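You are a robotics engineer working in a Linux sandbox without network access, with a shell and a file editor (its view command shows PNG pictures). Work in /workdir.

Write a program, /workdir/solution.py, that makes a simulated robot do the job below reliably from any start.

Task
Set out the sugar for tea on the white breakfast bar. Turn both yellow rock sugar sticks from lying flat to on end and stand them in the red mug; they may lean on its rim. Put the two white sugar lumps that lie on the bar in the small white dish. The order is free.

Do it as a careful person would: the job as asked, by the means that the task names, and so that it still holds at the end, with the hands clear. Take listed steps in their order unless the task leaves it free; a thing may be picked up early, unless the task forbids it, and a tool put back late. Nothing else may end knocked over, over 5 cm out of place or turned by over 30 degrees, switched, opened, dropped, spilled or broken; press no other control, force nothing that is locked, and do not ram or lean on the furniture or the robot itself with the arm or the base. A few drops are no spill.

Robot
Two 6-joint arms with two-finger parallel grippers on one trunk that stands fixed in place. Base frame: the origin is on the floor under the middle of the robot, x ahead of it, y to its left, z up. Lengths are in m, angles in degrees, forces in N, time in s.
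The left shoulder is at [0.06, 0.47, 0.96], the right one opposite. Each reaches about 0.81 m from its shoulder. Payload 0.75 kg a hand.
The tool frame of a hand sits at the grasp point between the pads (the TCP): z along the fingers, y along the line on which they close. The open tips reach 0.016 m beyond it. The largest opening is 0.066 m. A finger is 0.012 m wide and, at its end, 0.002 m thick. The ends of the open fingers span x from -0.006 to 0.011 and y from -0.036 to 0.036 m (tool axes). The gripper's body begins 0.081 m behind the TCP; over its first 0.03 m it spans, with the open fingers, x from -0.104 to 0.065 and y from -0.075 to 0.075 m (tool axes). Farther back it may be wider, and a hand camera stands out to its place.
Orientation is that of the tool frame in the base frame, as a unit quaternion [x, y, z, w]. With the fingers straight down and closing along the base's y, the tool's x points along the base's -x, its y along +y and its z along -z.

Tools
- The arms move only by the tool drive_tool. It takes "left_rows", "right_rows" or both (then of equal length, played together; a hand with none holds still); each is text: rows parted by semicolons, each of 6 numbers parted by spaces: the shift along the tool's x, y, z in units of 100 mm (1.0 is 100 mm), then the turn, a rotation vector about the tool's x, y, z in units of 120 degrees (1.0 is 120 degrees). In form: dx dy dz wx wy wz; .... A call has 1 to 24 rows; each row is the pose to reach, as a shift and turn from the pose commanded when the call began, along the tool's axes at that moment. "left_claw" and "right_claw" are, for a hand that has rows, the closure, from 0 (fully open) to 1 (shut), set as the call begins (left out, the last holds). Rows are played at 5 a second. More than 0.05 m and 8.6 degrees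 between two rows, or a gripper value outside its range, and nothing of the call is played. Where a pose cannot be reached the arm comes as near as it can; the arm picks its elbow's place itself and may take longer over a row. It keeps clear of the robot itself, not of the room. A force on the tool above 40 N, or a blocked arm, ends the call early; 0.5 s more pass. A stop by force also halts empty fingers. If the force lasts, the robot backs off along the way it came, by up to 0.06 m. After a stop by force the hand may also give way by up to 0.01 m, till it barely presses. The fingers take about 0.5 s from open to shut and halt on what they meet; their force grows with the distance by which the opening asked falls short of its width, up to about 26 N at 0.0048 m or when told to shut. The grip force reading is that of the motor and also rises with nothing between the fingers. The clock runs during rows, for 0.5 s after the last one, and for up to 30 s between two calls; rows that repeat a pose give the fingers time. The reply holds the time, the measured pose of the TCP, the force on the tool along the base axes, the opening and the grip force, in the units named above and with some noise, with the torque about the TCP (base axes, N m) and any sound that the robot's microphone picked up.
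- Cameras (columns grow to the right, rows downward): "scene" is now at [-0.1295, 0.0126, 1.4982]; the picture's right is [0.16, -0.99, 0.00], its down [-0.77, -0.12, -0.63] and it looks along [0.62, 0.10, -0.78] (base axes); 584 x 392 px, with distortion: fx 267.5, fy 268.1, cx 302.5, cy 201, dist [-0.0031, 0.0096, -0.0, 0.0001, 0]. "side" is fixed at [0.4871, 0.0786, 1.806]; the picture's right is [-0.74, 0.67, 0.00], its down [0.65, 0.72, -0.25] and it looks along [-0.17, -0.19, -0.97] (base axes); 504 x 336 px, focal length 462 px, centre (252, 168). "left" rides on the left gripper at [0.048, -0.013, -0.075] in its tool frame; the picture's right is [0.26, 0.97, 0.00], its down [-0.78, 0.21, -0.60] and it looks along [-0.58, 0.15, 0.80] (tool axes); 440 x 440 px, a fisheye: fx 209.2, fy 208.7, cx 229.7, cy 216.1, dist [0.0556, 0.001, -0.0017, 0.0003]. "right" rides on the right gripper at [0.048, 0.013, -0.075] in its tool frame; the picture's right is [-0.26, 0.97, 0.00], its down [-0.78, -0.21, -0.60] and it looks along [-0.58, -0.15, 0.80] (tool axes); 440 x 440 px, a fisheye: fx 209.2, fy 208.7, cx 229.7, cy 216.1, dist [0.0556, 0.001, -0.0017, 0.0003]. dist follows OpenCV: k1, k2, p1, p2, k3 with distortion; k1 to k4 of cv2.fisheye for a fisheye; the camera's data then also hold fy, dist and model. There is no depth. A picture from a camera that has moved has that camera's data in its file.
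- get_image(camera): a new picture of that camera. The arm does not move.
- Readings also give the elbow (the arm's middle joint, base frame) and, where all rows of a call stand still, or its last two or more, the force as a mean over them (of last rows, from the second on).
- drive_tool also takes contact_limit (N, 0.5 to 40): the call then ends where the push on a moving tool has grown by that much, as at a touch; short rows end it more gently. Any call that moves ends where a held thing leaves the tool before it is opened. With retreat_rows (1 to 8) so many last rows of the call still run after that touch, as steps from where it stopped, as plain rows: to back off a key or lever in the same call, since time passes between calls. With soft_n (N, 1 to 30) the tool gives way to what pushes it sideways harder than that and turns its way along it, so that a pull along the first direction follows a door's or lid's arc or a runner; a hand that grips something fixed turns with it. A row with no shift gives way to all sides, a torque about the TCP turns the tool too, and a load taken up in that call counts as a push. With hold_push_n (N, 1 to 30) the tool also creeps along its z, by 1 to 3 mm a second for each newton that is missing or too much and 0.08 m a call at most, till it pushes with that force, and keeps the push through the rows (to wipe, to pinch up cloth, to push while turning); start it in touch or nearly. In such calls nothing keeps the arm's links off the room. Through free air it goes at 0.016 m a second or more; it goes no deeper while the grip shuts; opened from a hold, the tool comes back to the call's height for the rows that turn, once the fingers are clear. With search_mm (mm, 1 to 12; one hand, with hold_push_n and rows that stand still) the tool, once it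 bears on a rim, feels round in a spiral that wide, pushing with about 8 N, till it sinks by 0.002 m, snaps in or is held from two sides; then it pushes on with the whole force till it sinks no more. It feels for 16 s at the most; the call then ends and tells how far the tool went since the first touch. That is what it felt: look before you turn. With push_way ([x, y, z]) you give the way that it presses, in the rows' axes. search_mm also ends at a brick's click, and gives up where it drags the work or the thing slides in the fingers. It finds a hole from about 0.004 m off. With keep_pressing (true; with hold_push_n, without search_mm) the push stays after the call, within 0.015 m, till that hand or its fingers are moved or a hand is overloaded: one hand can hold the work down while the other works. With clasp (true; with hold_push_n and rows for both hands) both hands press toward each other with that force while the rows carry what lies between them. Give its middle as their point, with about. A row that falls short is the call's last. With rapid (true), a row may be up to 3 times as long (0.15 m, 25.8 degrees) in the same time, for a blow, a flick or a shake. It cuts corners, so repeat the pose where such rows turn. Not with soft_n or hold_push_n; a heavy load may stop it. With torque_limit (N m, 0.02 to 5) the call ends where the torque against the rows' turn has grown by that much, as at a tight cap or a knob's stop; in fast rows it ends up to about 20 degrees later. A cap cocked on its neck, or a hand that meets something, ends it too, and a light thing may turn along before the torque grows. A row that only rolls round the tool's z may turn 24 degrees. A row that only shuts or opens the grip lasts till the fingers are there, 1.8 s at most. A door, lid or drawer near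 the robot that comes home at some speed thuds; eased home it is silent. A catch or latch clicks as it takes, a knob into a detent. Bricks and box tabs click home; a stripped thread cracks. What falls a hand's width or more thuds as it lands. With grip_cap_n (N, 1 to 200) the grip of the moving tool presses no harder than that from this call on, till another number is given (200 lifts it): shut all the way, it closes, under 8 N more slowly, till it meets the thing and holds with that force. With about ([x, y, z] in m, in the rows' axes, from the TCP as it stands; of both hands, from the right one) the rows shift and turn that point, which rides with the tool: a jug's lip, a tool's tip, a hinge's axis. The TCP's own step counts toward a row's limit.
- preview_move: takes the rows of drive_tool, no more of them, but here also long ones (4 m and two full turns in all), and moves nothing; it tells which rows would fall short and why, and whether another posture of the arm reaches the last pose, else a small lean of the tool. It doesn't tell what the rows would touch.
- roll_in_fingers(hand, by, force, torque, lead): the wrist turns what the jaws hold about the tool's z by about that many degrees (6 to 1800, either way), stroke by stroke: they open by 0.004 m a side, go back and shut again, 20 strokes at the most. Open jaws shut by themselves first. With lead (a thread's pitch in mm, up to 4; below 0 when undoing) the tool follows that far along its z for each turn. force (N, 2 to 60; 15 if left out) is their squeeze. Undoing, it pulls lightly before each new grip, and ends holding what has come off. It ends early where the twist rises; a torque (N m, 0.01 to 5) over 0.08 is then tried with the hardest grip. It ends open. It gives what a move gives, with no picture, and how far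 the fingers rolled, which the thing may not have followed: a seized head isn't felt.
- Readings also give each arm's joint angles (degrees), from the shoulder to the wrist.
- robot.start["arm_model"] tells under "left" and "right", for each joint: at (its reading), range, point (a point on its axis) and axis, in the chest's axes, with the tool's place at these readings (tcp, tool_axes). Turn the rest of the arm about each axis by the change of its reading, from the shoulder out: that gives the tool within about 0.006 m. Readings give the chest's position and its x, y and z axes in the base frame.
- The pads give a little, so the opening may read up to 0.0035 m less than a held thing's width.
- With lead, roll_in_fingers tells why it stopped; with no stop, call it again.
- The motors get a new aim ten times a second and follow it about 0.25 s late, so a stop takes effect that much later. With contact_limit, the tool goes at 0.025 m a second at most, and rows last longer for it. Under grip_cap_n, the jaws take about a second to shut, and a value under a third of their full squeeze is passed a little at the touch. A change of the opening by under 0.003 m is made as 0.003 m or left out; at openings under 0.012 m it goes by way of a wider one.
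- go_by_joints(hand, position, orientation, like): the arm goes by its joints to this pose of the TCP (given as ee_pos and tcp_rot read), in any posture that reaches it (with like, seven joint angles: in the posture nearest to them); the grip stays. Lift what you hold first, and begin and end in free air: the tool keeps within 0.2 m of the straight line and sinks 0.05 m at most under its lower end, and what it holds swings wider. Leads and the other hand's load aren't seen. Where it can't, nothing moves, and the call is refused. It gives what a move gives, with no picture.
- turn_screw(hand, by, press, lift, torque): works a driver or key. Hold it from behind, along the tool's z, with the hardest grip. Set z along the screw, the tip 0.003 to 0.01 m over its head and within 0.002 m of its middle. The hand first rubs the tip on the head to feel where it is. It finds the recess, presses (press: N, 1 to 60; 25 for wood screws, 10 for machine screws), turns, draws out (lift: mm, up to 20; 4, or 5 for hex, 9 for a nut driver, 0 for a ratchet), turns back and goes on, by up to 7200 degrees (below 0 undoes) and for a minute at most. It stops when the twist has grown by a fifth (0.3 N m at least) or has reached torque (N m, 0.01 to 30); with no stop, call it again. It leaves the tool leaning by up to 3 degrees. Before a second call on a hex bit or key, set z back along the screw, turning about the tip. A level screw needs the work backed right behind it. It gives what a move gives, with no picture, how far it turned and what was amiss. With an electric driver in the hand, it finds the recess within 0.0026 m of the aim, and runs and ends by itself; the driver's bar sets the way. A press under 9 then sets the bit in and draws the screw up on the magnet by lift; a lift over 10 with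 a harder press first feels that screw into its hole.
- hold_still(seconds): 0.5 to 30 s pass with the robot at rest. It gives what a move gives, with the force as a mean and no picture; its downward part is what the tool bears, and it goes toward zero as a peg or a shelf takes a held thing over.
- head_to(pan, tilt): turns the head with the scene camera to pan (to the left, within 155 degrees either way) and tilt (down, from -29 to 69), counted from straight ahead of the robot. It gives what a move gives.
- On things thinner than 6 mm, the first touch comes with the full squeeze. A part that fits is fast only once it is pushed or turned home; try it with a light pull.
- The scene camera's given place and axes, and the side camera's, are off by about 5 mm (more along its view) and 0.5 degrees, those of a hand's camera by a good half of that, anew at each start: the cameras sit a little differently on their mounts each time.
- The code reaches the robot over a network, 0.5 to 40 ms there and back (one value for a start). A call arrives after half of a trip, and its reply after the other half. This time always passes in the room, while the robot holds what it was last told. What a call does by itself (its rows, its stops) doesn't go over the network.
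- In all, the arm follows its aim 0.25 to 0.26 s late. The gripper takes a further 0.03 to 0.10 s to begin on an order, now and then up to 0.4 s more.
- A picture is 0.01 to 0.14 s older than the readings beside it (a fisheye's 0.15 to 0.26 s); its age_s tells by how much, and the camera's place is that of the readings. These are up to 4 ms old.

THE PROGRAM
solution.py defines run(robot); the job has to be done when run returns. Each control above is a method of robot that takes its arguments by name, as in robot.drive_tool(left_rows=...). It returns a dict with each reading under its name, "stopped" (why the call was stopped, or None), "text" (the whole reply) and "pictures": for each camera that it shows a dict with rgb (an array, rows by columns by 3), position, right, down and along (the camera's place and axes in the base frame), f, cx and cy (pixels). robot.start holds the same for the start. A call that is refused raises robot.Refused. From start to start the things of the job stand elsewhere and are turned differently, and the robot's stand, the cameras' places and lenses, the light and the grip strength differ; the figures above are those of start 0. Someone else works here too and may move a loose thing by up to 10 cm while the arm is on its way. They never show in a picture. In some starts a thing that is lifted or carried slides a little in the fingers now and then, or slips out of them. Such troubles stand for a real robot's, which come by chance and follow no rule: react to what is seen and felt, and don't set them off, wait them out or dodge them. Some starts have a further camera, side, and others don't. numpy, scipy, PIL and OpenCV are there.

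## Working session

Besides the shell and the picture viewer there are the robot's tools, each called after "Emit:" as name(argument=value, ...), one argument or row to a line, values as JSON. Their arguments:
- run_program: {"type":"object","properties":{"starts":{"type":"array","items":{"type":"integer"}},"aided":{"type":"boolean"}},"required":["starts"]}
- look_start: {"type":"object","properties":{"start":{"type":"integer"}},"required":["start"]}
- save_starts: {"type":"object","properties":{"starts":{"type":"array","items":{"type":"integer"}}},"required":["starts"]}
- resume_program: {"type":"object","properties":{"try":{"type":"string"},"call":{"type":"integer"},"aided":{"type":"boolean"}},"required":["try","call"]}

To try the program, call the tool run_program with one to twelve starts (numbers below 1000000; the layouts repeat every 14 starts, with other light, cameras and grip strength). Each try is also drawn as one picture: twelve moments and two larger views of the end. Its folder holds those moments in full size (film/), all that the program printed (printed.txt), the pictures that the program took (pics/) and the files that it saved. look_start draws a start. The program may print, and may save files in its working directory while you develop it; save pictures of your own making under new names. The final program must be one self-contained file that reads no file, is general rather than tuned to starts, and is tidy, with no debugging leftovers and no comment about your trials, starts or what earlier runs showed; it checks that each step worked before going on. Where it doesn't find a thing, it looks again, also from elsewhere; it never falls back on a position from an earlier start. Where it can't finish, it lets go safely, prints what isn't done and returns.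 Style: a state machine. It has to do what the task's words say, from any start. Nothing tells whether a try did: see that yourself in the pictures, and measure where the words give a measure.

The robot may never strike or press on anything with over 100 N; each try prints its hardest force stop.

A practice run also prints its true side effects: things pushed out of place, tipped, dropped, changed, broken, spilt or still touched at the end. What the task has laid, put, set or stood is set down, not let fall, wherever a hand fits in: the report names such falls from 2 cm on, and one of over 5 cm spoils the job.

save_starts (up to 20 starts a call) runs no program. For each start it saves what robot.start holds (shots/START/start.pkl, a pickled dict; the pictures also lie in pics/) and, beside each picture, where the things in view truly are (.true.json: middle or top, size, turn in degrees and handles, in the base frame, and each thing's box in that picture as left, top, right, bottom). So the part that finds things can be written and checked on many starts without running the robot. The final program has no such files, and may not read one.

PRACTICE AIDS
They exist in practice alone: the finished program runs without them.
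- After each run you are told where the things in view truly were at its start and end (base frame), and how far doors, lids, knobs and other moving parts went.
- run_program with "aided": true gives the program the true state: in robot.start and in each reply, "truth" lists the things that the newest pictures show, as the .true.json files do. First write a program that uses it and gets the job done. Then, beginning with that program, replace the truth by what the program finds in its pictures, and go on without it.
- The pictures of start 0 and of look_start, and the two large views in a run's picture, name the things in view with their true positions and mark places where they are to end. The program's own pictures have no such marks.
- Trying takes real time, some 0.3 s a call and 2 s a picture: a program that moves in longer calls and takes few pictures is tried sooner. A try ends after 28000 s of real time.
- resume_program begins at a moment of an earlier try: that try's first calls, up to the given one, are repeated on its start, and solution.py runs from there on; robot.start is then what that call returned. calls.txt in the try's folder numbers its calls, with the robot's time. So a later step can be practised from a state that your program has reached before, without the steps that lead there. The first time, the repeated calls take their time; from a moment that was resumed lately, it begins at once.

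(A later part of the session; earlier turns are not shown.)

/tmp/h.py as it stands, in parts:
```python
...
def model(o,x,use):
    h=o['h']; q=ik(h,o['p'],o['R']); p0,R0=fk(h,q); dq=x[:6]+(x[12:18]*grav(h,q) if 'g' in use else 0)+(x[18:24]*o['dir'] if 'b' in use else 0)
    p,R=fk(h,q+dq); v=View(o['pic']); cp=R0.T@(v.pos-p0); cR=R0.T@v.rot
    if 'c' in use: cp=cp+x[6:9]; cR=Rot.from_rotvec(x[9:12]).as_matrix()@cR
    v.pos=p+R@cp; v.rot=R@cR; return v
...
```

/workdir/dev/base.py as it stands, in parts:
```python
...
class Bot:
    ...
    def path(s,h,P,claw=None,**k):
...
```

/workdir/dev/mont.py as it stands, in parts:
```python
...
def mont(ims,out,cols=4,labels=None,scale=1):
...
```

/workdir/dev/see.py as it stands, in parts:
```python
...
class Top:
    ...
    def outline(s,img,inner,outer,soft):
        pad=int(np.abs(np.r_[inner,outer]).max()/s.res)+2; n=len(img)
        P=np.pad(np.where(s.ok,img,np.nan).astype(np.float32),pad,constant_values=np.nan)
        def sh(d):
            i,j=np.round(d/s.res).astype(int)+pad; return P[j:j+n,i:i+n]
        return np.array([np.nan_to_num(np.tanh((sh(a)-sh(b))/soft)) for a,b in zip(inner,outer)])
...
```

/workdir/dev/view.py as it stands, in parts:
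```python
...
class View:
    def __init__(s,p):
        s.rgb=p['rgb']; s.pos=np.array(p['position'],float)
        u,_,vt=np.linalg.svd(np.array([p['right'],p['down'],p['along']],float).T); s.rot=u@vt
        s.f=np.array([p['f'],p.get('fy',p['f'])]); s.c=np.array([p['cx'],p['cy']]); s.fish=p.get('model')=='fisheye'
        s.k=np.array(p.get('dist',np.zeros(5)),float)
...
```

View /tmp/m.png

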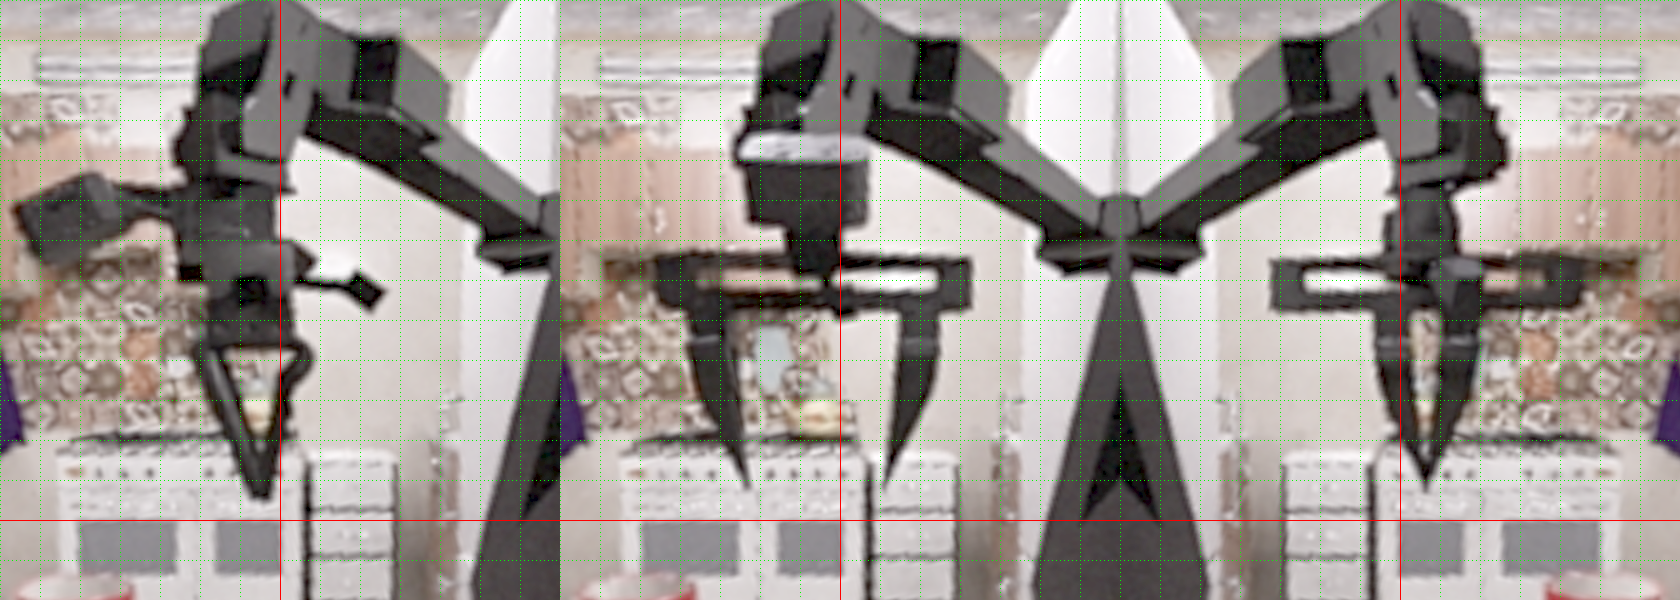

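```bash
mkdir -p /workdir/src; cd /workdir; cat > src/a_geometry.py <<'E'
"""Set out the sugar: two rock sugar sticks on end in the mug, two lumps in the dish.

The head camera maps the bar. Every hand-camera picture refines that map together with the
arm's own joint errors, so grasps and set-downs are planned in true, not read, coordinates.
A state machine (class Job) moves one piece at a time and checks each step.
"""
import itertools
from dataclasses import dataclass, field

import cv2
import numpy as np
from scipy.optimize import least_squares
from scipy.spatial.transform import Rotation

DEG = np.pi / 180
UP = np.array([0.0, 0.0, 1.0])

# Sizes of the things (m); heights count from the bar's top.
MUG_INNER, MUG_OUTER, MUG_HEIGHT, MUG_FLOOR = 0.0325, 0.036, 0.085, 0.006
MUG_HANDLE = np.array([[0.050, 0.072], [0.062, 0.067], [0.068, 0.055], [0.068, 0.040],
                       [0.063, 0.027], [0.050, 0.020]])
DISH_RIM, DISH_FLAT, DISH_HEIGHT, DISH_FLOOR = 0.046, 0.026, 0.031, 0.007
LUMP_SIDE, LUMP_HEIGHT = 0.018, 0.015
STICK_LENGTH, SUGAR_LENGTH, SUGAR_SIDE, WOOD_RADIUS = 0.138, 0.061, 0.016, 0.002
HANDLE_END = STICK_LENGTH - SUGAR_LENGTH / 2

# The gripper, in tool axes.
MAX_OPENING = 0.066
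TIP_X, TIP_Z = (-0.002, 0.009), 0.016
PAD_X = 0.0035


# ---------------------------------------------------------------- geometry

def norm(v):
    return np.linalg.norm(v, axis=-1)


def unit(angle):
    return np.stack([np.cos(angle), np.sin(angle)], -1)


def bearing(v):
    return np.arctan2(v[..., 1], v[..., 0])


def wrap(angle, period=2 * np.pi):
    return (angle + period / 2) % period - period / 2


def at_height(xy, z):
    xy = np.asarray(xy, float)[..., :2]
    return np.concatenate([xy, np.zeros_like(xy[..., :1]) + np.asarray(z)[..., None]], -1)


def grid(*axes):
    """All combinations of the given values, one flat array for each axis."""
    return [a.ravel() for a in np.meshgrid(*axes, indexing="ij")]


def rot(axis, angle):
    angle = np.asarray(angle, float)
    m = np.zeros(angle.shape + (3, 3))
    i, j = (axis + 1) % 3, (axis + 2) % 3
    m[..., axis, axis] = 1
    m[..., i, i] = m[..., j, j] = np.cos(angle)
    m[..., j, i] = np.sin(angle)
    m[..., i, j] = -m[..., j, i]
    return m


def apply(axes, v):
    return (axes @ np.asarray(v, float)[..., None])[..., 0]


def carried(pos, axes, points):
    """Points given in a frame's own axes, for one pose of that frame or for many."""
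    return pos[..., None, :] + points @ np.swapaxes(axes, -1, -2)


def tool_axes(heading, tilt, side=0.0):
    """Fingers down, camera facing `heading`; then tipped forward by `tilt` and aside by `side`."""
    return rot(2, heading) @ rot(0, side) @ rot(1, np.pi - np.asarray(tilt))


def segment_distance(points, a, b):
    along = b - a
    t = np.clip((points - a) @ along / max(along @ along, 1e-12), 0, 1)
    return norm(points - a - t[..., None] * along)


def box_corners(x, y, z):
    return np.stack(grid(x, y, z), -1)


class Chain:
    """Kinematics of one arm; all methods take one posture or an array of them."""

    def __init__(self, model, chest):
        keep = [0, 1, 3, 4, 5, 6]
        point, axis = np.array(model["point"]), np.array(model["axis"])
        self.limits = np.array(model["range"])[keep] * DEG
        self.sign = np.sign(axis[0, 2])
        self.shoulder = point[1] + np.array(chest)
        upper = point[3] - point[1]
        self.upper, self.fore = norm(upper), norm(point[5] - point[3])
        self.hand = norm(np.array(model["tcp"]) - point[5])
        outward = np.cross(axis[1], UP)
        self.crook = np.arctan2(upper @ outward, upper[2]) - model["at"][1] * DEG

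    def frames(self, q):
        """Elbow, wrist, TCP and tool axes."""
        q = np.moveaxis(np.asarray(q), -1, 0)
        base = rot(2, self.sign * q[0])
        elbow = self.shoulder + (base @ rot(1, q[1] + self.crook))[..., 2] * self.upper
        fore = base @ rot(1, q[1] + q[2])
        wrist = elbow + fore[..., 2] * self.fore
        axes = fore @ rot(2, self.sign * q[3]) @ rot(1, q[4]) @ rot(2, self.sign * q[5])
        return elbow, wrist, wrist + axes[..., 2] * self.hand, axes

    def pose(self, q):
        return self.frames(q)[2:]

    def joints(self, pos, axes, near=None):
        """The elbow-up posture for a pose (NaN beyond reach); `near` picks the wrist's branch."""
        wrist = pos - axes[..., 2] * self.hand - self.shoulder
        cosine = (norm(wrist) ** 2 - self.upper ** 2 - self.fore ** 2) / (2 * self.upper * self.fore)
        bend = np.where(np.abs(cosine) <= 1, np.arccos(np.clip(cosine, -1, 1)), np.nan)
        lean = (np.arctan2(norm(wrist[..., :2]), wrist[..., 2])
                - np.arctan2(self.fore * np.sin(bend), self.upper + self.fore * np.cos(bend)))
        m = np.swapaxes(rot(2, bearing(wrist)) @ rot(1, lean + bend), -1, -2) @ axes
        q = np.stack([self.sign * bearing(wrist), lean - self.crook, bend + self.crook,
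                      self.sign * np.arctan2(m[..., 1, 2], m[..., 0, 2]),
                      np.arccos(np.clip(m[..., 2, 2], -1, 1)),
                      self.sign * np.arctan2(m[..., 2, 1], -m[..., 2, 0])], -1)
        if near is None:
            return q
        twin = q * [1, 1, 1, 1, -1, 1] + [0, 0, 0, np.pi, 0, np.pi]
        q, twin = near + wrap(q - near), near + wrap(twin - near)
        return np.where((norm(twin - near) < norm(q - near))[..., None], twin, q)

    def load(self, q):
        """Level lever arm of the weight that each joint bears (m), the measure of its flex."""
        elbow, wrist, _, axes = self.frames(q)
        hand = wrist + axes[..., 2] * self.hand / 2
        swing = rot(2, self.sign * q[..., 0])
        fore = swing @ rot(1, q[..., 1] + q[..., 2])
        pitch = (fore @ rot(2, self.sign * q[..., 3]))[..., 1]
        pivots = [(self.shoulder, swing[..., 1]), (elbow, swing[..., 1]),
                  (wrist, self.sign * fore[..., 2]), (wrist, pitch)]
        return np.stack([(np.cross(UP, hand - at) * axis).sum(-1) for at, axis in pivots], -1)

E
cat > src/b_vision.py <<'E'

# ---------------------------------------------------------------- pictures

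def sample(image, uv, how=cv2.INTER_LINEAR):
    """Values of an image at pixel positions of any shape; zero outside."""
    uv = np.asarray(uv, np.float32)
    flat = uv.reshape(-1, uv.shape[-2] if uv.ndim > 2 else 1, 2)
    values = cv2.remap(image, flat[..., 0], flat[..., 1], how)
    return values.reshape(uv.shape[:-1] + image.shape[2:])


def disc(size):
    return cv2.getStructuringElement(cv2.MORPH_ELLIPSE, (size, size))


def redness(rgb):
    return (rgb[..., 0] - rgb[..., 1:].max(-1)) / (rgb[..., 0] + 0.1)


def yellowness(rgb):
    return (rgb[..., :2].min(-1) - rgb[..., 2]) / (rgb[..., 0] + 0.1)


def woodiness(rgb):
    return (rgb[..., 0] - rgb[..., 2]) / (rgb[..., 0] + 0.1) - 0.5 * np.log(rgb.mean(-1))


class View:
    """A picture, with colours relative to the white of the bar, and its camera."""

    def __init__(self, picture):
        self.raw = picture["rgb"]
        self.pos = np.array(picture["position"], float)
        u, _, vt = np.linalg.svd(np.array([picture[k] for k in ("right", "down", "along")], float).T)
        self.axes = u @ vt
        self.read_pose = self.pos, self.axes
        self.focal = np.array([picture["f"], picture.get("fy", picture["f"])])
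        self.centre = np.array([picture["cx"], picture["cy"]])
        self.fisheye = picture.get("model") == "fisheye"
        self.dist = np.array(picture.get("dist", np.zeros(5)), float)
        pixels = self.raw.reshape(-1, 3)
        paleness = pixels.min(1)
        white = np.median(pixels[paleness >= np.percentile(paleness, 92)], 0)
        self.rgb = (np.maximum(self.raw, 1) / white).astype(np.float32)
        robot = (cv2.blur(self.rgb, (3, 3)).max(2) < 0.27).astype(np.uint8)
        self.clear = 1 - cv2.dilate(robot, disc(5)).astype(np.float32)

    def pixels(self, local):
        x, y, z = np.moveaxis(local, -1, 0)
        k = self.dist
        if self.fisheye:
            r = np.maximum(np.hypot(x, y), 1e-9)
            angle = np.arctan2(r, z)
            gain = angle * np.polyval(np.r_[k[3::-1], 1], angle * angle) / r
            x, y = x * gain, y * gain
        else:
            x, y = x / np.maximum(z, 1e-3), y / np.maximum(z, 1e-3)
            rr = np.minimum(x * x + y * y, 4)
            gain = np.polyval([k[4], k[1], k[0], 1], rr)
            x, y = (x * gain + 2 * k[2] * x * y + k[3] * (rr + 2 * x * x),
                    y * gain + 2 * k[3] * x * y + k[2] * (rr + 2 * y * y))
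        return np.stack([x, y], -1) * self.focal + self.centre

    def project(self, points):
        return self.pixels((np.asarray(points) - self.pos) @ self.axes)

    def local_rays(self, uv):
        guess = wanted = (uv - self.centre) / self.focal
        for _ in range(7):
            r = np.maximum(norm(guess), 1e-9)[..., None]
            if self.fisheye:
                ray = np.concatenate([guess / r * np.sin(r), np.cos(r)], -1)
            else:
                ray = at_height(guess, 1.0)
            guess = guess + wanted - (self.pixels(ray) - self.centre) / self.focal
        return ray

    def on_plane(self, local_rays, z):
        rays = local_rays @ self.axes.T
        return self.pos + rays * (z - self.pos[2]) / rays[..., 2:]

    def grain(self, point):
        """Size of a pixel on a level plane at this point (m)."""
        uv = self.project(point + 0.001 * np.array([[0, 0, 0], [1, 0, 0], [0, 1, 0]]))
        return 0.001 / np.sqrt(abs(np.linalg.det(uv[1:] - uv[0])) + 1e-9)

    def silhouette(self, points, grow=0):
        """Mask of the convex body with these corners, grown by some pixels."""
        mask = np.zeros(self.clear.shape, np.uint8)
        uv = np.clip(self.project(points), -4000, 4000)
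        cv2.fillConvexPoly(mask, cv2.convexHull(np.round(uv * 8).astype(np.int32)), 1, shift=3)
        return (cv2.dilate(mask, disc(2 * grow + 1)) if grow else mask) > 0


class Top:
    """A square of a level plane, redrawn from a picture as if seen from straight above."""

    def __init__(self, view, centre, half, step, z, hidden=None):
        self.view, self.step, self.z = view, step, z
        count = int(round(half / step))
        self.origin = np.array(centre[:2], float) - count * step
        ticks = np.arange(2 * count + 1) * step
        self.xy = self.origin + np.stack(np.meshgrid(ticks, ticks), -1)
        uv = view.project(at_height(self.xy, z))
        clear = view.clear if hidden is None else view.clear * ~hidden
        self.ok = sample(clear, uv) > 0.99
        self.rgb = np.maximum(sample(view.rgb, uv, cv2.INTER_CUBIC), 0.004)
        self.grey = np.log(self.rgb.mean(2))
        self.grain = view.grain(at_height(centre, z))

    def at(self, image, xy):
        return sample(image.astype(np.float32), (xy - self.origin) / self.step)

    def rays(self, xy):
        return (at_height(xy, self.z) - self.view.pos) @ self.view.axes

    def smooth(self, image, sigma):
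        return cv2.GaussianBlur(image.astype(np.float32), (0, 0), sigma / self.step)

    def contrast(self, image, inner, outer, soft):
        """For each place, how much brighter its inner offsets are than its outer ones (-1 to 1)."""
        pad, size = int(np.abs([inner, outer]).max() / self.step) + 2, len(image)
        padded = np.pad(np.where(self.ok, image / soft, np.nan), pad, constant_values=np.nan)

        def shifted(offset):
            i, j = np.round(offset / self.step).astype(int) + pad
            return padded[j:j + size, i:i + size]

        total, seen = np.zeros(image.shape, np.float32), np.zeros(image.shape, np.float32)
        for a, b in zip(inner, outer):
            step = np.tanh(shifted(a) - shifted(b))
            valid = step == step
            total += np.where(valid, step, 0)
            seen += valid
        return total / np.maximum(seen, 0.6 * len(inner))

    def peaks(self, score, floor, gap, most):
        """The best places of a score map, at least `gap` apart, as (score, row, column)."""
        score, found = score.astype(np.float32), []
        while len(found) < most and score.max() > floor:
            j, i = np.unravel_index(score.argmax(), score.shape)
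            found.append((float(score[j, i]), j, i))
            cv2.circle(score, (int(i), int(j)), int(gap / self.step), -9, -1)
        return found

    def edges(self, image, points, normals, reach, floor):
        """Where the image falls most steeply along each normal, and whether that edge is real."""
        pitch = self.step / 2
        ticks = np.arange(-reach, reach + 1e-9, pitch)
        xy = points[:, None] + normals[:, None] * ticks[:, None]
        values, ok = self.at(image, xy), self.at(self.ok, xy) > 0.99
        w = int(np.clip(round(0.7 * self.grain / pitch), 1, len(ticks) // 4))
        fall = np.where(ok[:, :-2 * w] & ok[:, 2 * w:], values[:, :-2 * w] - values[:, 2 * w:], 0)
        k = np.clip(fall.argmax(1), 1, fall.shape[1] - 2)
        a, b, c = (fall[np.arange(len(k)), k + d] for d in (-1, 0, 1))
        offset = ticks[k + w] + pitch * np.clip((a - c) / np.minimum(2 * (a - 2 * b + c), -1e-9), -1, 1)
        return points + normals * offset[:, None], (b > floor) & (b >= a) & (b >= c) & (a > 0) & (c > 0)


@dataclass
class Sighting:
    """One thing found in one picture. Rays are in the camera's own axes."""
    kind: str
    score: float
    xy: np.ndarray
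    grain: float
    centre: np.ndarray
    outline: np.ndarray
    yaw: float = 0.0
    end: np.ndarray = None
    sure: bool = True


def fit_ring(top, image, centre, radius, floor):
    """Middle, radius and edge points of a nearly round outline."""
    angles = np.arange(48) * np.pi / 24
    x = np.r_[centre, radius, 0, 0]

    def radii(x, angle):
        return x[2] + x[3] * np.cos(2 * angle) + x[4] * np.sin(2 * angle)

    def misfit(x, points):
        off = points - x[:2]
        return np.r_[(norm(off) - radii(x, bearing(off))) / (0.6 * top.grain),
                     x[3:] / 0.001, (x[2] - radius) / 0.003]

    for reach in (0.005, 0.003):
        guess = x[:2] + unit(angles) * radii(x, angles)[:, None]
        points, real = top.edges(image, guess, unit(angles), reach + top.grain, floor)
        points = points[real]
        if len(points) < 12:
            return None
        x = least_squares(misfit, x, loss="cauchy", x_scale=0.001, args=(points,)).x
    return x[:2], x[2], points[np.abs(misfit(x, points)[:-3]) < 2]


RINGS = {  # height, radius, radii compared in the search, contrast scale, least edge
    "mug": (MUG_HEIGHT, MUG_INNER, (0.027, 0.034), 0.2, 0.08),
    "dish": (DISH_HEIGHT, DISH_RIM, (0.0435, 0.0495), 0.03, 0.008),
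}


def find_ring(kind, view, centre, half, bar_z, hidden=None, scales=(1.0,)):
    """The mug's or the dish's rim: a pale disc in a red ring, or one brighter than its surround."""
    height, radius, (inner, outer), soft, floor = RINGS[kind]

    def paleness(top):
        return -redness(top.rgb) if kind == "mug" else top.grey

    top = Top(view, centre, half + 0.055, 0.0015, bar_z + height, hidden)
    image, ways = top.smooth(paleness(top), 0.001), unit(np.arange(36) * np.pi / 18)
    scores = np.array([top.contrast(image, ways * inner * s, ways * outer * s, soft) for s in scales])
    plain = top.smooth(np.ptp(top.rgb, axis=2), 0.01) < (0.4 if kind == "mug" else 0.2)
    for score, j, i in top.peaks(scores.max(0) * plain, 0.3 if kind == "mug" else 0.5, 0.03, 2):
        near = Top(view, top.xy[j, i], 0.07, 0.0007, top.z, hidden)
        fit = fit_ring(near, near.smooth(paleness(near), 0.4 * near.grain), top.xy[j, i],
                       radius * scales[scores[:, j, i].argmax()], floor)
        if fit and len(fit[2]) >= 14:
            sure = score > (0.36 if kind == "mug" else 0.62) and len(fit[2]) >= 20
            return [Sighting(kind, score, fit[0], near.grain, near.rays(fit[0]), near.rays(fit[2]), sure=sure)]
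    return []


def rectangle(yaw, half_x, half_y, along):
    """Points on the four sides of a rectangle and their outward normals."""
    normals = np.repeat(np.array([[1.0, 0], [0, 1], [-1, 0], [0, -1]]), len(along), 0)
    points = (normals + np.tile(along, 4)[:, None] * normals[:, ::-1] * [-1, 1]) * [half_x, half_y]
    turn = rot(2, yaw)[:2, :2].T
    return points @ turn, normals @ turn


def fit_lump(view, centre, yaw, z, score, hidden):
    top = Top(view, centre, 0.025, 0.0004, z, hidden)
    image, along = top.smooth(top.grey, 0.5 * top.grain), np.linspace(-0.7, 0.7, 7)
    x = np.r_[centre, yaw, LUMP_SIDE / 2, LUMP_SIDE / 2]

    def misfit(x, found, real):
        points, normals = rectangle(*x[2:], along)
        off = ((found - points - x[:2]) * normals).sum(1)[real]
        return np.r_[off / (0.5 * top.grain), (x[3:] - LUMP_SIDE / 2) / 0.001]

    for reach in (0.003, 0.002):
        points, normals = rectangle(*x[2:], along)
        edge = top.edges(image, points + x[:2], normals, reach + top.grain, 0.008)
        x = least_squares(misfit, x, loss="cauchy", x_scale=[0.001, 0.001, 0.1, 0.001, 0.001], args=edge).x
    corners = x[:2] + rectangle(*x[2:], np.ones(1))[0]
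    whole = (np.abs(misfit(x, *edge)[:-2]) < 2).sum() >= 20
    return Sighting("lump", score, x[:2], top.grain, top.rays(x[:2]), top.rays(corners), x[2],
                    sure=whole and score > 0.6)


def find_lumps(view, centre, half, floor_z, hidden=None):
    """Top faces of lumps: white squares, brighter than their sides and their shadow."""
    top = Top(view, centre, half + 0.015, 0.00125, floor_z + LUMP_HEIGHT, hidden)
    image, gap = top.smooth(top.grey, 0.0008), np.clip(0.9 * top.grain, 0.0025, 0.0035)
    yaws, scores = np.arange(6) * np.pi / 12, []
    for yaw in yaws:
        points, normals = rectangle(yaw, LUMP_SIDE / 2, LUMP_SIDE / 2, np.array([-0.55, 0, 0.55]))
        sides = np.array([top.contrast(image, p - n * gap, p + n * gap, 0.05)
                          for p, n in zip(points.reshape(4, 3, 2), normals.reshape(4, 3, 2))])
        scores.append((sides.mean(0) + sides.min(0)) / 2)
    scores = np.array(scores)
    white = (top.smooth(np.ptp(top.rgb, axis=2), 0.003) < 0.12) & (top.smooth(top.grey, 0.003) > -0.22)
    white &= top.smooth(top.grey > -0.45, 0.015) > 0.5
    return [fit_lump(view, top.xy[j, i], yaws[scores[:, j, i].argmax()], top.z, score, hidden)
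            for score, j, i in top.peaks(scores.max(0) * white, 0.35, 0.014, 4)]


def ridge(top, wood, points, across):
    """How much more like wood the points are than what lies to either side (-1 to 1)."""
    gap = across * max(0.004, 1.5 * top.grain)
    sides = np.maximum(top.at(wood, points + gap), top.at(wood, points - gap))
    return np.tanh((top.at(wood, points) - sides) / 0.07) * (top.at(top.ok, points) > 0.99)


def fit_stick(view, centre, axis, z, whole, hidden):
    """Find the handle of the sugar at `centre`; yaw points from the sugar to the handle."""
    top = Top(view, centre, HANDLE_END + 0.02, 0.0006, z, hidden)
    wood = top.smooth(woodiness(top.rgb), 0.0007)
    stations = np.arange(0.042, HANDLE_END - 0.004, 0.003)
    yaw, shift = grid(axis + np.r_[-10:10.1:0.7, 170:190.1:0.7] * DEG, np.arange(-3, 3.1) * 0.001)
    across = unit(yaw + np.pi / 2)[:, None]
    lines = centre + unit(yaw)[:, None] * stations[:, None] + across * shift[:, None, None]
    marks = ridge(top, wood, lines, across)
    scores = marks.mean(1) - 20 * np.abs(shift)
    best = scores.argmax()
    rival = scores[np.cos(yaw - yaw[best]) < 0].max()
    points, sideways = lines[best][marks[best] > 0.3], across[best, 0]
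    ticks = np.linspace(-1, 1, 17) * max(0.004, 1.5 * top.grain)
    if len(points):
        weight = top.at(wood, points[:, None] + sideways * ticks[:, None])
        weight = np.maximum(weight - weight[:, [0, -1]].max(1, keepdims=True), 1e-6)
        points = points + sideways * (weight @ ticks / weight.sum(1))[:, None]
    beyond = lines[best][-1] + unit(yaw[best]) * np.arange(-0.012, 0.02, 0.0005)[:, None]
    profile = ridge(top, wood, beyond, sideways)
    half_level = np.median(profile[:12]) / 2
    cut = np.cumsum(profile - half_level).argmax()
    crisp = (half_level > 0.25 and 8 < cut < len(profile) - 10 and profile[cut + 6:].max() < half_level
             and top.at(top.ok, beyond).min() > 0.99)
    return Sighting("stick", scores[best], centre, top.grain, top.rays(centre),
                    top.rays(points), yaw[best], top.rays(beyond[cut]) if crisp else None,
                    sure=whole and scores[best] - max(rival, 0) > 0.12)


def sugar_mask(rgb):
    return (yellowness(rgb) > 0.23) & (rgb[..., 0] > 0.35) & (rgb[..., 0] > rgb[..., 1])


def split_sugar(points):
    """The points of one yellow patch, parted in two where it holds two sticks."""
    def bar_of(points):
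        angle = np.arange(36) * 5 * DEG
        along, across = points @ unit(angle).T, points @ unit(angle + np.pi / 2).T
        options = []
        for k, side, end in itertools.product(range(36), (1, -1), (1, -1)):
            strip = side * across[:, k] > (side * across[:, k]).max() - SUGAR_SIDE - 0.002
            options.append(strip & (end * along[:, k] > (end * along[strip, k]).max() - SUGAR_LENGTH - 0.004))
        return max(options, key=np.sum)

    first = bar_of(points)
    rest = points[~first]
    return [points[first], rest[bar_of(rest)]] if len(rest) > 0.55 * first.sum() else [points]


def find_sticks(view, centre, half, bar_z, hidden=None):
    """Sticks that lie flat: a yellow bar with a thin handle in line with it."""
    top = Top(view, centre, half + 0.04, 0.001, bar_z + SUGAR_SIDE / 2, hidden)
    mask = (sugar_mask(top.smooth(top.rgb, 0.001)) & top.ok).astype(np.uint8)
    mask = cv2.morphologyEx(cv2.morphologyEx(mask, cv2.MORPH_CLOSE, disc(5)), cv2.MORPH_OPEN, disc(9))
    count, labels, stats, _ = cv2.connectedComponentsWithStats(mask)
    found = []
    for label in 1 + np.flatnonzero((stats[1:, 4] > 500) & (stats[1:, 4] < 4500)):
        patch = labels == label
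        rim, around = (cv2.dilate(patch.astype(np.uint8), disc(d)).astype(bool) & ~patch for d in (5, 25))
        pale = (np.ptp(top.rgb[around], axis=1) < 0.2) & (top.grey[around] > -0.55)
        if pale.mean() < 0.35:
            continue
        for points in split_sugar(top.xy[patch]) if stats[label, 4] > 1700 else [top.xy[patch]]:
            spread, ways = np.linalg.eigh(np.cov(points.T))
            width, length = np.sqrt(12 * spread)
            if 0.05 < length < 0.085 and width < 0.034:
                whole = top.ok[rim].mean() > 0.9
                found.append(fit_stick(view, points.mean(0), bearing(ways[:, 1]), top.z, whole, hidden))
    return found


def fingertip_edges(opening):
    """Points along the three edges that outline each fingertip for the hand's own camera."""
    y = opening / 2 + 0.0006
    corners = np.array([[0.0124, y + 0.0112, -0.004], [TIP_X[1], y - 0.0003, TIP_Z],
                        [-0.0017, y, TIP_Z], [-0.0052, y, -0.004]])
    t = np.linspace(0.15, 0.85, 7)[:, None]
    edges = corners[:-1, None] * (1 - t) + corners[1:, None] * t
    return np.array([edges, edges * [1, -1, 1]])


def locate_camera(view, mount_pos, mount_axes, opening):
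    """The hand camera's true place on the gripper, from where the fingertips show; or None."""
    edges = fingertip_edges(opening)

    def seen_from(pos):
        return view.pixels((edges - pos[..., None, None, None, :]) @ mount_axes)

    uv = seen_from(mount_pos)
    normals = (uv[:, :, -1:] - uv[:, :, :1])[..., ::-1] * [1, -1]
    outward = np.sign((normals * (uv - uv.mean((1, 2), keepdims=True))).sum(-1))
    normals = normals * (outward / norm(normals))[..., None]
    grey = view.rgb.mean(2)
    options = mount_pos + box_corners(*[np.arange(-10, 10.1, 1.25) * 0.001] * 3)
    uv, light = seen_from(options).reshape(len(options), -1, 2), np.log(grey + 0.1)
    gap = 2.5 * normals.reshape(-1, 2)
    pos = options[np.tanh(sample(light, uv + gap) - sample(light, uv - gap)).sum(1).argmax()]
    ticks = np.arange(-4, 4.01, 0.25)

    def misfit(pos, found, real):
        return np.r_[((found - seen_from(pos)) * normals).sum(-1)[real] / 0.35, (pos - mount_pos) / 0.005]

    for _ in range(2):
        uv = seen_from(pos)
        profile = sample(grey, uv[..., None, :] + normals[..., None, :] * ticks[:, None])
        rise = profile[..., 6:] - profile[..., :-6]
        weight = np.maximum(rise - rise.max(-1, keepdims=True) / 2, 1e-9)
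        edge = uv + normals * (weight @ ticks[3:-3] / weight.sum(-1))[..., None], rise.max(-1) > 0.25
        pos = least_squares(misfit, pos, loss="cauchy", x_scale=0.001, args=edge).x
    return pos if (np.abs(misfit(pos, *edge)[:-3]) < 3).sum() >= 35 else None

E
cat > dev/load.py <<'E'
import glob,sys,pickle,json,os,time
for f in sorted(glob.glob('/workdir/src/[a-y]_*.py')): exec(compile(open(f).read(),f,'exec'))
sys.path.insert(0,'/workdir/dev'); from mont import mont
np.set_printoptions(precision=1,suppress=True,linewidth=220)
E
cat > dev/t_scene.py <<'E'
exec(open('/workdir/dev/load.py').read())
rows={k:[] for k in('mug','dish','lump','stick')}; t0=time.time(); n=0
for d in sorted(os.listdir('shots'),key=int):
    s=pickle.load(open(f'shots/{d}/start.pkl','rb')); v=View(s['pictures']['scene']); n+=1
    T=[t for t in json.load(open(f'shots/{d}/pics/000_scene.true.json'))['things'] if 'centre' in t]
    c=np.array([0.52,-0.05]); h=0.36
    F=find_ring('mug',v,c,h,.895)+find_ring('dish',v,c,h,.895)+find_lumps(v,c,h,.895)+find_sticks(v,c,h,.895); used=set()
    for t in T:
        k=t['name'].split()[-1]; p=np.array(t['centre'][:2]); H={'mug':.085,'dish':.031,'lump':.015,'stick':.008}[k]
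        if k=='mug': p=p-unit(t['yaw']*DEG)*0.0195
        if k=='stick': p=p+unit((t['yaw']+90)*DEG)*0.0385
        r={'mug':.04,'dish':.05,'lump':.018,'stick':.035}[k]; vis=Top(v,p,r,0.002,.895+H).ok.mean()
        f=[f for f in F if f.kind==k and norm(f.xy-p)<0.025]
        if f:
            f=f[0]; used.add(id(f)); bad=k=='stick' and abs(wrap(f.yaw-(t['yaw']-90)*DEG))>0.15
            if vis>0.97: rows[k].append(f.score)
            if (vis>0.97 and not f.sure) or (bad and f.sure): print(d,k,'unsure' if not f.sure else 'WRONG YAW','%.2f'%f.score,len(f.outline))
        elif vis>0.9: print(d,k,'MISSED vis %.2f'%vis)
    for f in F:
        if id(f) not in used: print(d,'false',f.kind,'%.2f'%f.score,f.sure,f.xy.round(2).tolist())
for k,r in rows.items(): print(k,len(r),np.percentile(r,[0,5,50])*100)
print((time.time()-t0)/n)
E
OMP_NUM_THREADS=1 python3 dev/t_scene.py 2>&1 | tail -60
```

```text
1000 false lump 0.90 False [0.45, 0.04]
1000 false lump 0.71 False [0.49, 0.05]
1001 stick MISSED vis 1.00
1001 false lump 0.93 False [0.5, 0.04]
1001 false lump 0.82 False [0.48, -0.3]
1002 false lump 0.82 True [0.58, -0.41]
1002 false lump 0.81 True [0.48, -0.39]
1003 lump MISSED vis 0.96
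1003 false mug 0.56 True [0.72, -0.13]
1003 false dish 0.77 True [0.17, -0.14]
1003 false lump 0.98 False [0.86, -0.12]
1003 false lump 0.97 True [0.83, -0.11]
1003 false lump 0.94 True [0.82, -0.09]
1004 false lump 0.76 True [0.59, -0.08]
1004 false lump 0.74 False [0.62, -0.3]
1005 false lump 0.88 True [0.38, 0.08]
1005 false lump 0.88 False [0.67, -0.4]
1006 false lump 0.77 True [0.57, 0.1]
1006 false lump 0.71 False [0.56, 0.14]
1007 false dish 0.86 False [0.17, -0.14]
1007 false lump 0.93 True [0.33, -0.22]
1007 false lump 0.88 True [0.47, 0.1]
1008 false lump 0.80 False [0.61, -0.32]
1008 false lump 0.78 True [0.47, 0.1]
1009 false dish 0.84 True [0.87, -0.15]
1009 false lump 0.96 False [0.83, -0.16]
1009 false lump 0.75 True [0.83, -0.17]
1009 false lump 0.70 True [0.84, -0.14]
1010 stick MISSED vis 1.00
1010 false dish 0.82 True [0.89, -0.03]
1010 false lump 0.76 False [0.74, -0.2]
1010 false lump 0.75 False [0.74, -0.14]
1011 false mug 0.49 True [0.56, -0.17]
1011 false dish 0.81 True [0.17, -0.12]
1011 false lump 0.78 False [0.68, -0.19]
1011 false lump 0.76 True [0.71, -0.2]
1012 false lump 1.00 True [0.65, -0.39]
1012 false lump 0.84 False [0.73, -0.35]
1013 false lump 0.76 True [0.55, -0.07]
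1013 false lump 0.72 True [0.55, -0.36]
50001 stick MISSED vis 1.00
50001 false lump 0.78 False [0.48, -0.31]
50001 false lump 0.77 False [0.84, 0.1]
50002 false lump 0.96 False [0.59, -0.39]
50002 false lump 0.95 True [0.46, -0.03]
50003 false mug 0.50 True [0.71, -0.12]
50003 false lump 0.90 True [0.81, -0.08]
50003 false lump 0.90 False [0.77, -0.09]
50004 false lump 0.96 True [0.58, -0.08]
50004 false lump 0.82 True [0.37, -0.08]
50004 false lump 0.81 True [0.67, -0.08]
50005 false lump 0.73 False [0.38, -0.36]
50005 false lump 0.69 False [0.37, -0.35]
50006 false lump 0.87 True [0.56, 0.11]
50006 false lump 0.69 True [0.58, -0.38]
mug 23 [43.  44.3 55.6]
dish 38 [77.4 92.9 99.5]
lump 124 [52.3 89.4 99.2]
stick 123 [37.8 60.5 83.4]
2.479917782194474
```

```bash
cd /workdir; python3 - <<'E'
import re
s=open('src/b_vision.py').read()
s=s.replace('''        self.clear = 1 - cv2.dilate(robot, disc(5)).astype(np.float32)
''','''        self.clear = 1 - cv2.dilate(robot, disc(5)).astype(np.float32)
        soft = cv2.GaussianBlur(self.rgb, (0, 0), 1.0)
        rough = cv2.morphologyEx(soft.mean(2), cv2.MORPH_GRADIENT, disc(3))
        self.plain = ((np.ptp(soft, axis=2) < 0.11) & (soft.mean(2) > 0.7) & (rough < 0.05)).astype(np.float32)
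''')
s=s.replace('''    def smooth(self, image, sigma):''','''    def bare_around(self, inner, outer):
        """For each place, the share of plain white bar in a ring about it."""
        ticks = np.arange(-round(outer / self.step), round(outer / self.step) + 1) * self.step
        radius = np.hypot(*np.meshgrid(ticks, ticks))
        ring = ((radius > inner) & (radius < outer)).astype(np.float32)
        return cv2.filter2D(sample(self.view.plain, self.uv), -1, ring / ring.sum())

    def smooth(self, image, sigma):''')
s=s.replace('''        uv = view.project(at_height(self.xy, z))
        clear = view.clear if hidden is None else view.clear * ~hidden
        self.ok = sample(clear, uv) > 0.99
        self.rgb = np.maximum(sample(view.rgb, uv, cv2.INTER_CUBIC), 0.004)''','''        self.uv = view.project(at_height(self.xy, z))
        self.ok = sample(view.clear if hidden is None else view.clear * ~hidden, self.uv) > 0.99
        self.rgb = np.maximum(sample(view.rgb, self.uv, cv2.INTER_CUBIC), 0.004)''')
s=s.replace('''    plain = top.smooth(np.ptp(top.rgb, axis=2), 0.01) < (0.4 if kind == "mug" else 0.2)
    for score, j, i in top.peaks(scores.max(0) * plain, 0.3 if kind == "mug" else 0.5, 0.03, 2):''','''    fitting = top.smooth(np.ptp(top.rgb, axis=2), 0.008) < 0.15
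    if kind == "dish":
        fitting &= (top.bare_around(0.055, 0.075) > 0.15) & (top.bare_around(0, 0.04) > 0.15)
    for score, j, i in top.peaks(scores.max(0) * fitting, 0.3 if kind == "mug" else 0.5, 0.03, 2):''')
s=s.replace('''    white &= top.smooth(top.grey > -0.45, 0.015) > 0.5
''','''    white &= (cv2.erode(top.ok.astype(np.uint8), disc(17)) > 0) & (top.bare_around(0.017, 0.036) > 0.25)
''')
s=s.replace('''def fingertip_edges(''','''def find_bar(view, centre, half, bar_z):
    """Outline of the largest plain white stretch, or None."""
    top = Top(view, centre, half, 0.003, bar_z)
    mask = cv2.morphologyEx((sample(view.plain, top.uv) > 0.9).astype(np.uint8), cv2.MORPH_OPEN, disc(11))
    count, labels, stats, _ = cv2.connectedComponentsWithStats(mask)
    if count < 2:
        return None
    return cv2.convexHull(top.xy[labels == 1 + stats[1:, 4].argmax()].astype(np.float32))[:, 0]


def fingertip_edges(''')
open('src/b_vision.py','w').write(s)
E
OMP_NUM_THREADS=1 python3 dev/t_scene.py 2>&1 | tail -60 | tr '\n' ';' &
cat > /tmp/k.py <<'E'
exec(open('/workdir/dev/load.py').read())
ims=[]
for d in (4,5,6,8,18,19,20,22,106,1000,134,15):
    s=pickle.load(open(f'shots/{d}/start.pkl','rb')); v=View(s['pictures']['scene']); H=find_bar(v,[0.55,0],0.6,0.895)
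    t=Top(v,[0.55,0],0.6,0.003,.895); im=(np.clip(t.rgb*200,0,255)).astype(np.uint8); im[...,2][sample(v.plain,t.uv)>.9]=120
    cv2.polylines(im,[((H-t.origin)/t.step).astype(np.int32)],True,(255,0,0),1); ims.append(im)
mont(ims,'/tmp/m.png',4)
E
python3 /tmp/k.py; wait
```

```text
162 false lump 0.87 False [0.47, -0.04];162 false lump 0.86 False [0.47, 0.01];1000 false lump 0.90 False [0.45, 0.04];1000 false lump 0.71 False [0.49, 0.05];1001 stick MISSED vis 1.00;1001 false lump 0.93 False [0.5, 0.04];1001 false lump 0.71 False [0.51, 0.03];1002 false lump 0.82 True [0.58, -0.41];1002 false lump 0.71 True [0.22, 0.03];1003 lump MISSED vis 0.96;1003 false mug 0.56 True [0.72, -0.13];1003 false dish 0.57 False [0.52, 0.18];1003 false lump 0.73 True [0.21, -0.17];1003 false lump 0.71 True [0.85, -0.04];1003 false lump 0.71 True [0.85, -0.02];1004 false lump 0.76 True [0.59, -0.08];1004 false lump 0.66 False [0.26, -0.16];1005 false lump 0.88 True [0.38, 0.08];1005 false lump 0.73 True [0.38, 0.11];1006 false lump 0.77 True [0.57, 0.1];1006 false lump 0.71 False [0.56, 0.14];1007 false lump 0.93 True [0.33, -0.22];1007 false lump 0.88 True [0.47, 0.1];1008 false lump 0.80 False [0.61, -0.32];1008 false lump 0.70 True [0.47, 0.1];1009 false dish 0.67 True [0.36, -0.46];1009 false lump 0.78 True [0.83, -0.16];1009 false lump 0.69 True [0.83, -0.02];1009 false lump 0.66 False [0.87, 0.1];1010 stick MISSED vis 1.00;1010 false dish 0.64 True [0.51, -0.18];1010 false lump 0.76 False [0.74, -0.2];1010 false lump 0.75 False [0.74, -0.14];1011 false dish 0.65 True [0.51, -0.27];1011 false lump 0.76 True [0.71, -0.2];1011 false lump 0.75 True [0.32, 0.1];1012 false lump 0.84 False [0.73, -0.35];1012 false lump 0.83 True [0.49, -0.14];1013 false lump 0.76 True [0.55, -0.07];1013 false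 lump 0.72 True [0.55, -0.36];50001 stick MISSED vis 1.00;50001 false lump 0.75 True [0.85, -0.02];50001 false lump 0.74 True [0.84, 0.03];50002 false lump 0.96 False [0.59, -0.39];50002 false lump 0.95 True [0.46, -0.03];50003 false mug 0.50 True [0.71, -0.12];50003 false lump 0.73 True [0.53, 0.07];50003 false lump 0.70 True [0.23, -0.17];50004 false lump 0.81 True [0.67, -0.08];50004 false lump 0.75 True [0.88, -0.11];50004 false lump 0.73 False [0.88, -0.13];50005 false lump 0.62 False [0.41, 0.14];50005 false lump 0.59 False [0.42, 0.07];50006 false lump 0.87 True [0.56, 0.11];50006 false lump 0.69 True [0.58, -0.38];mug 23 [43.  44.3 55.6];dish 39 [71.9 90.3 99.4];lump 124 [52.3 89.4 99.2];stick 123 [37.8 60.5 83.4];2.6895163234542396;
```

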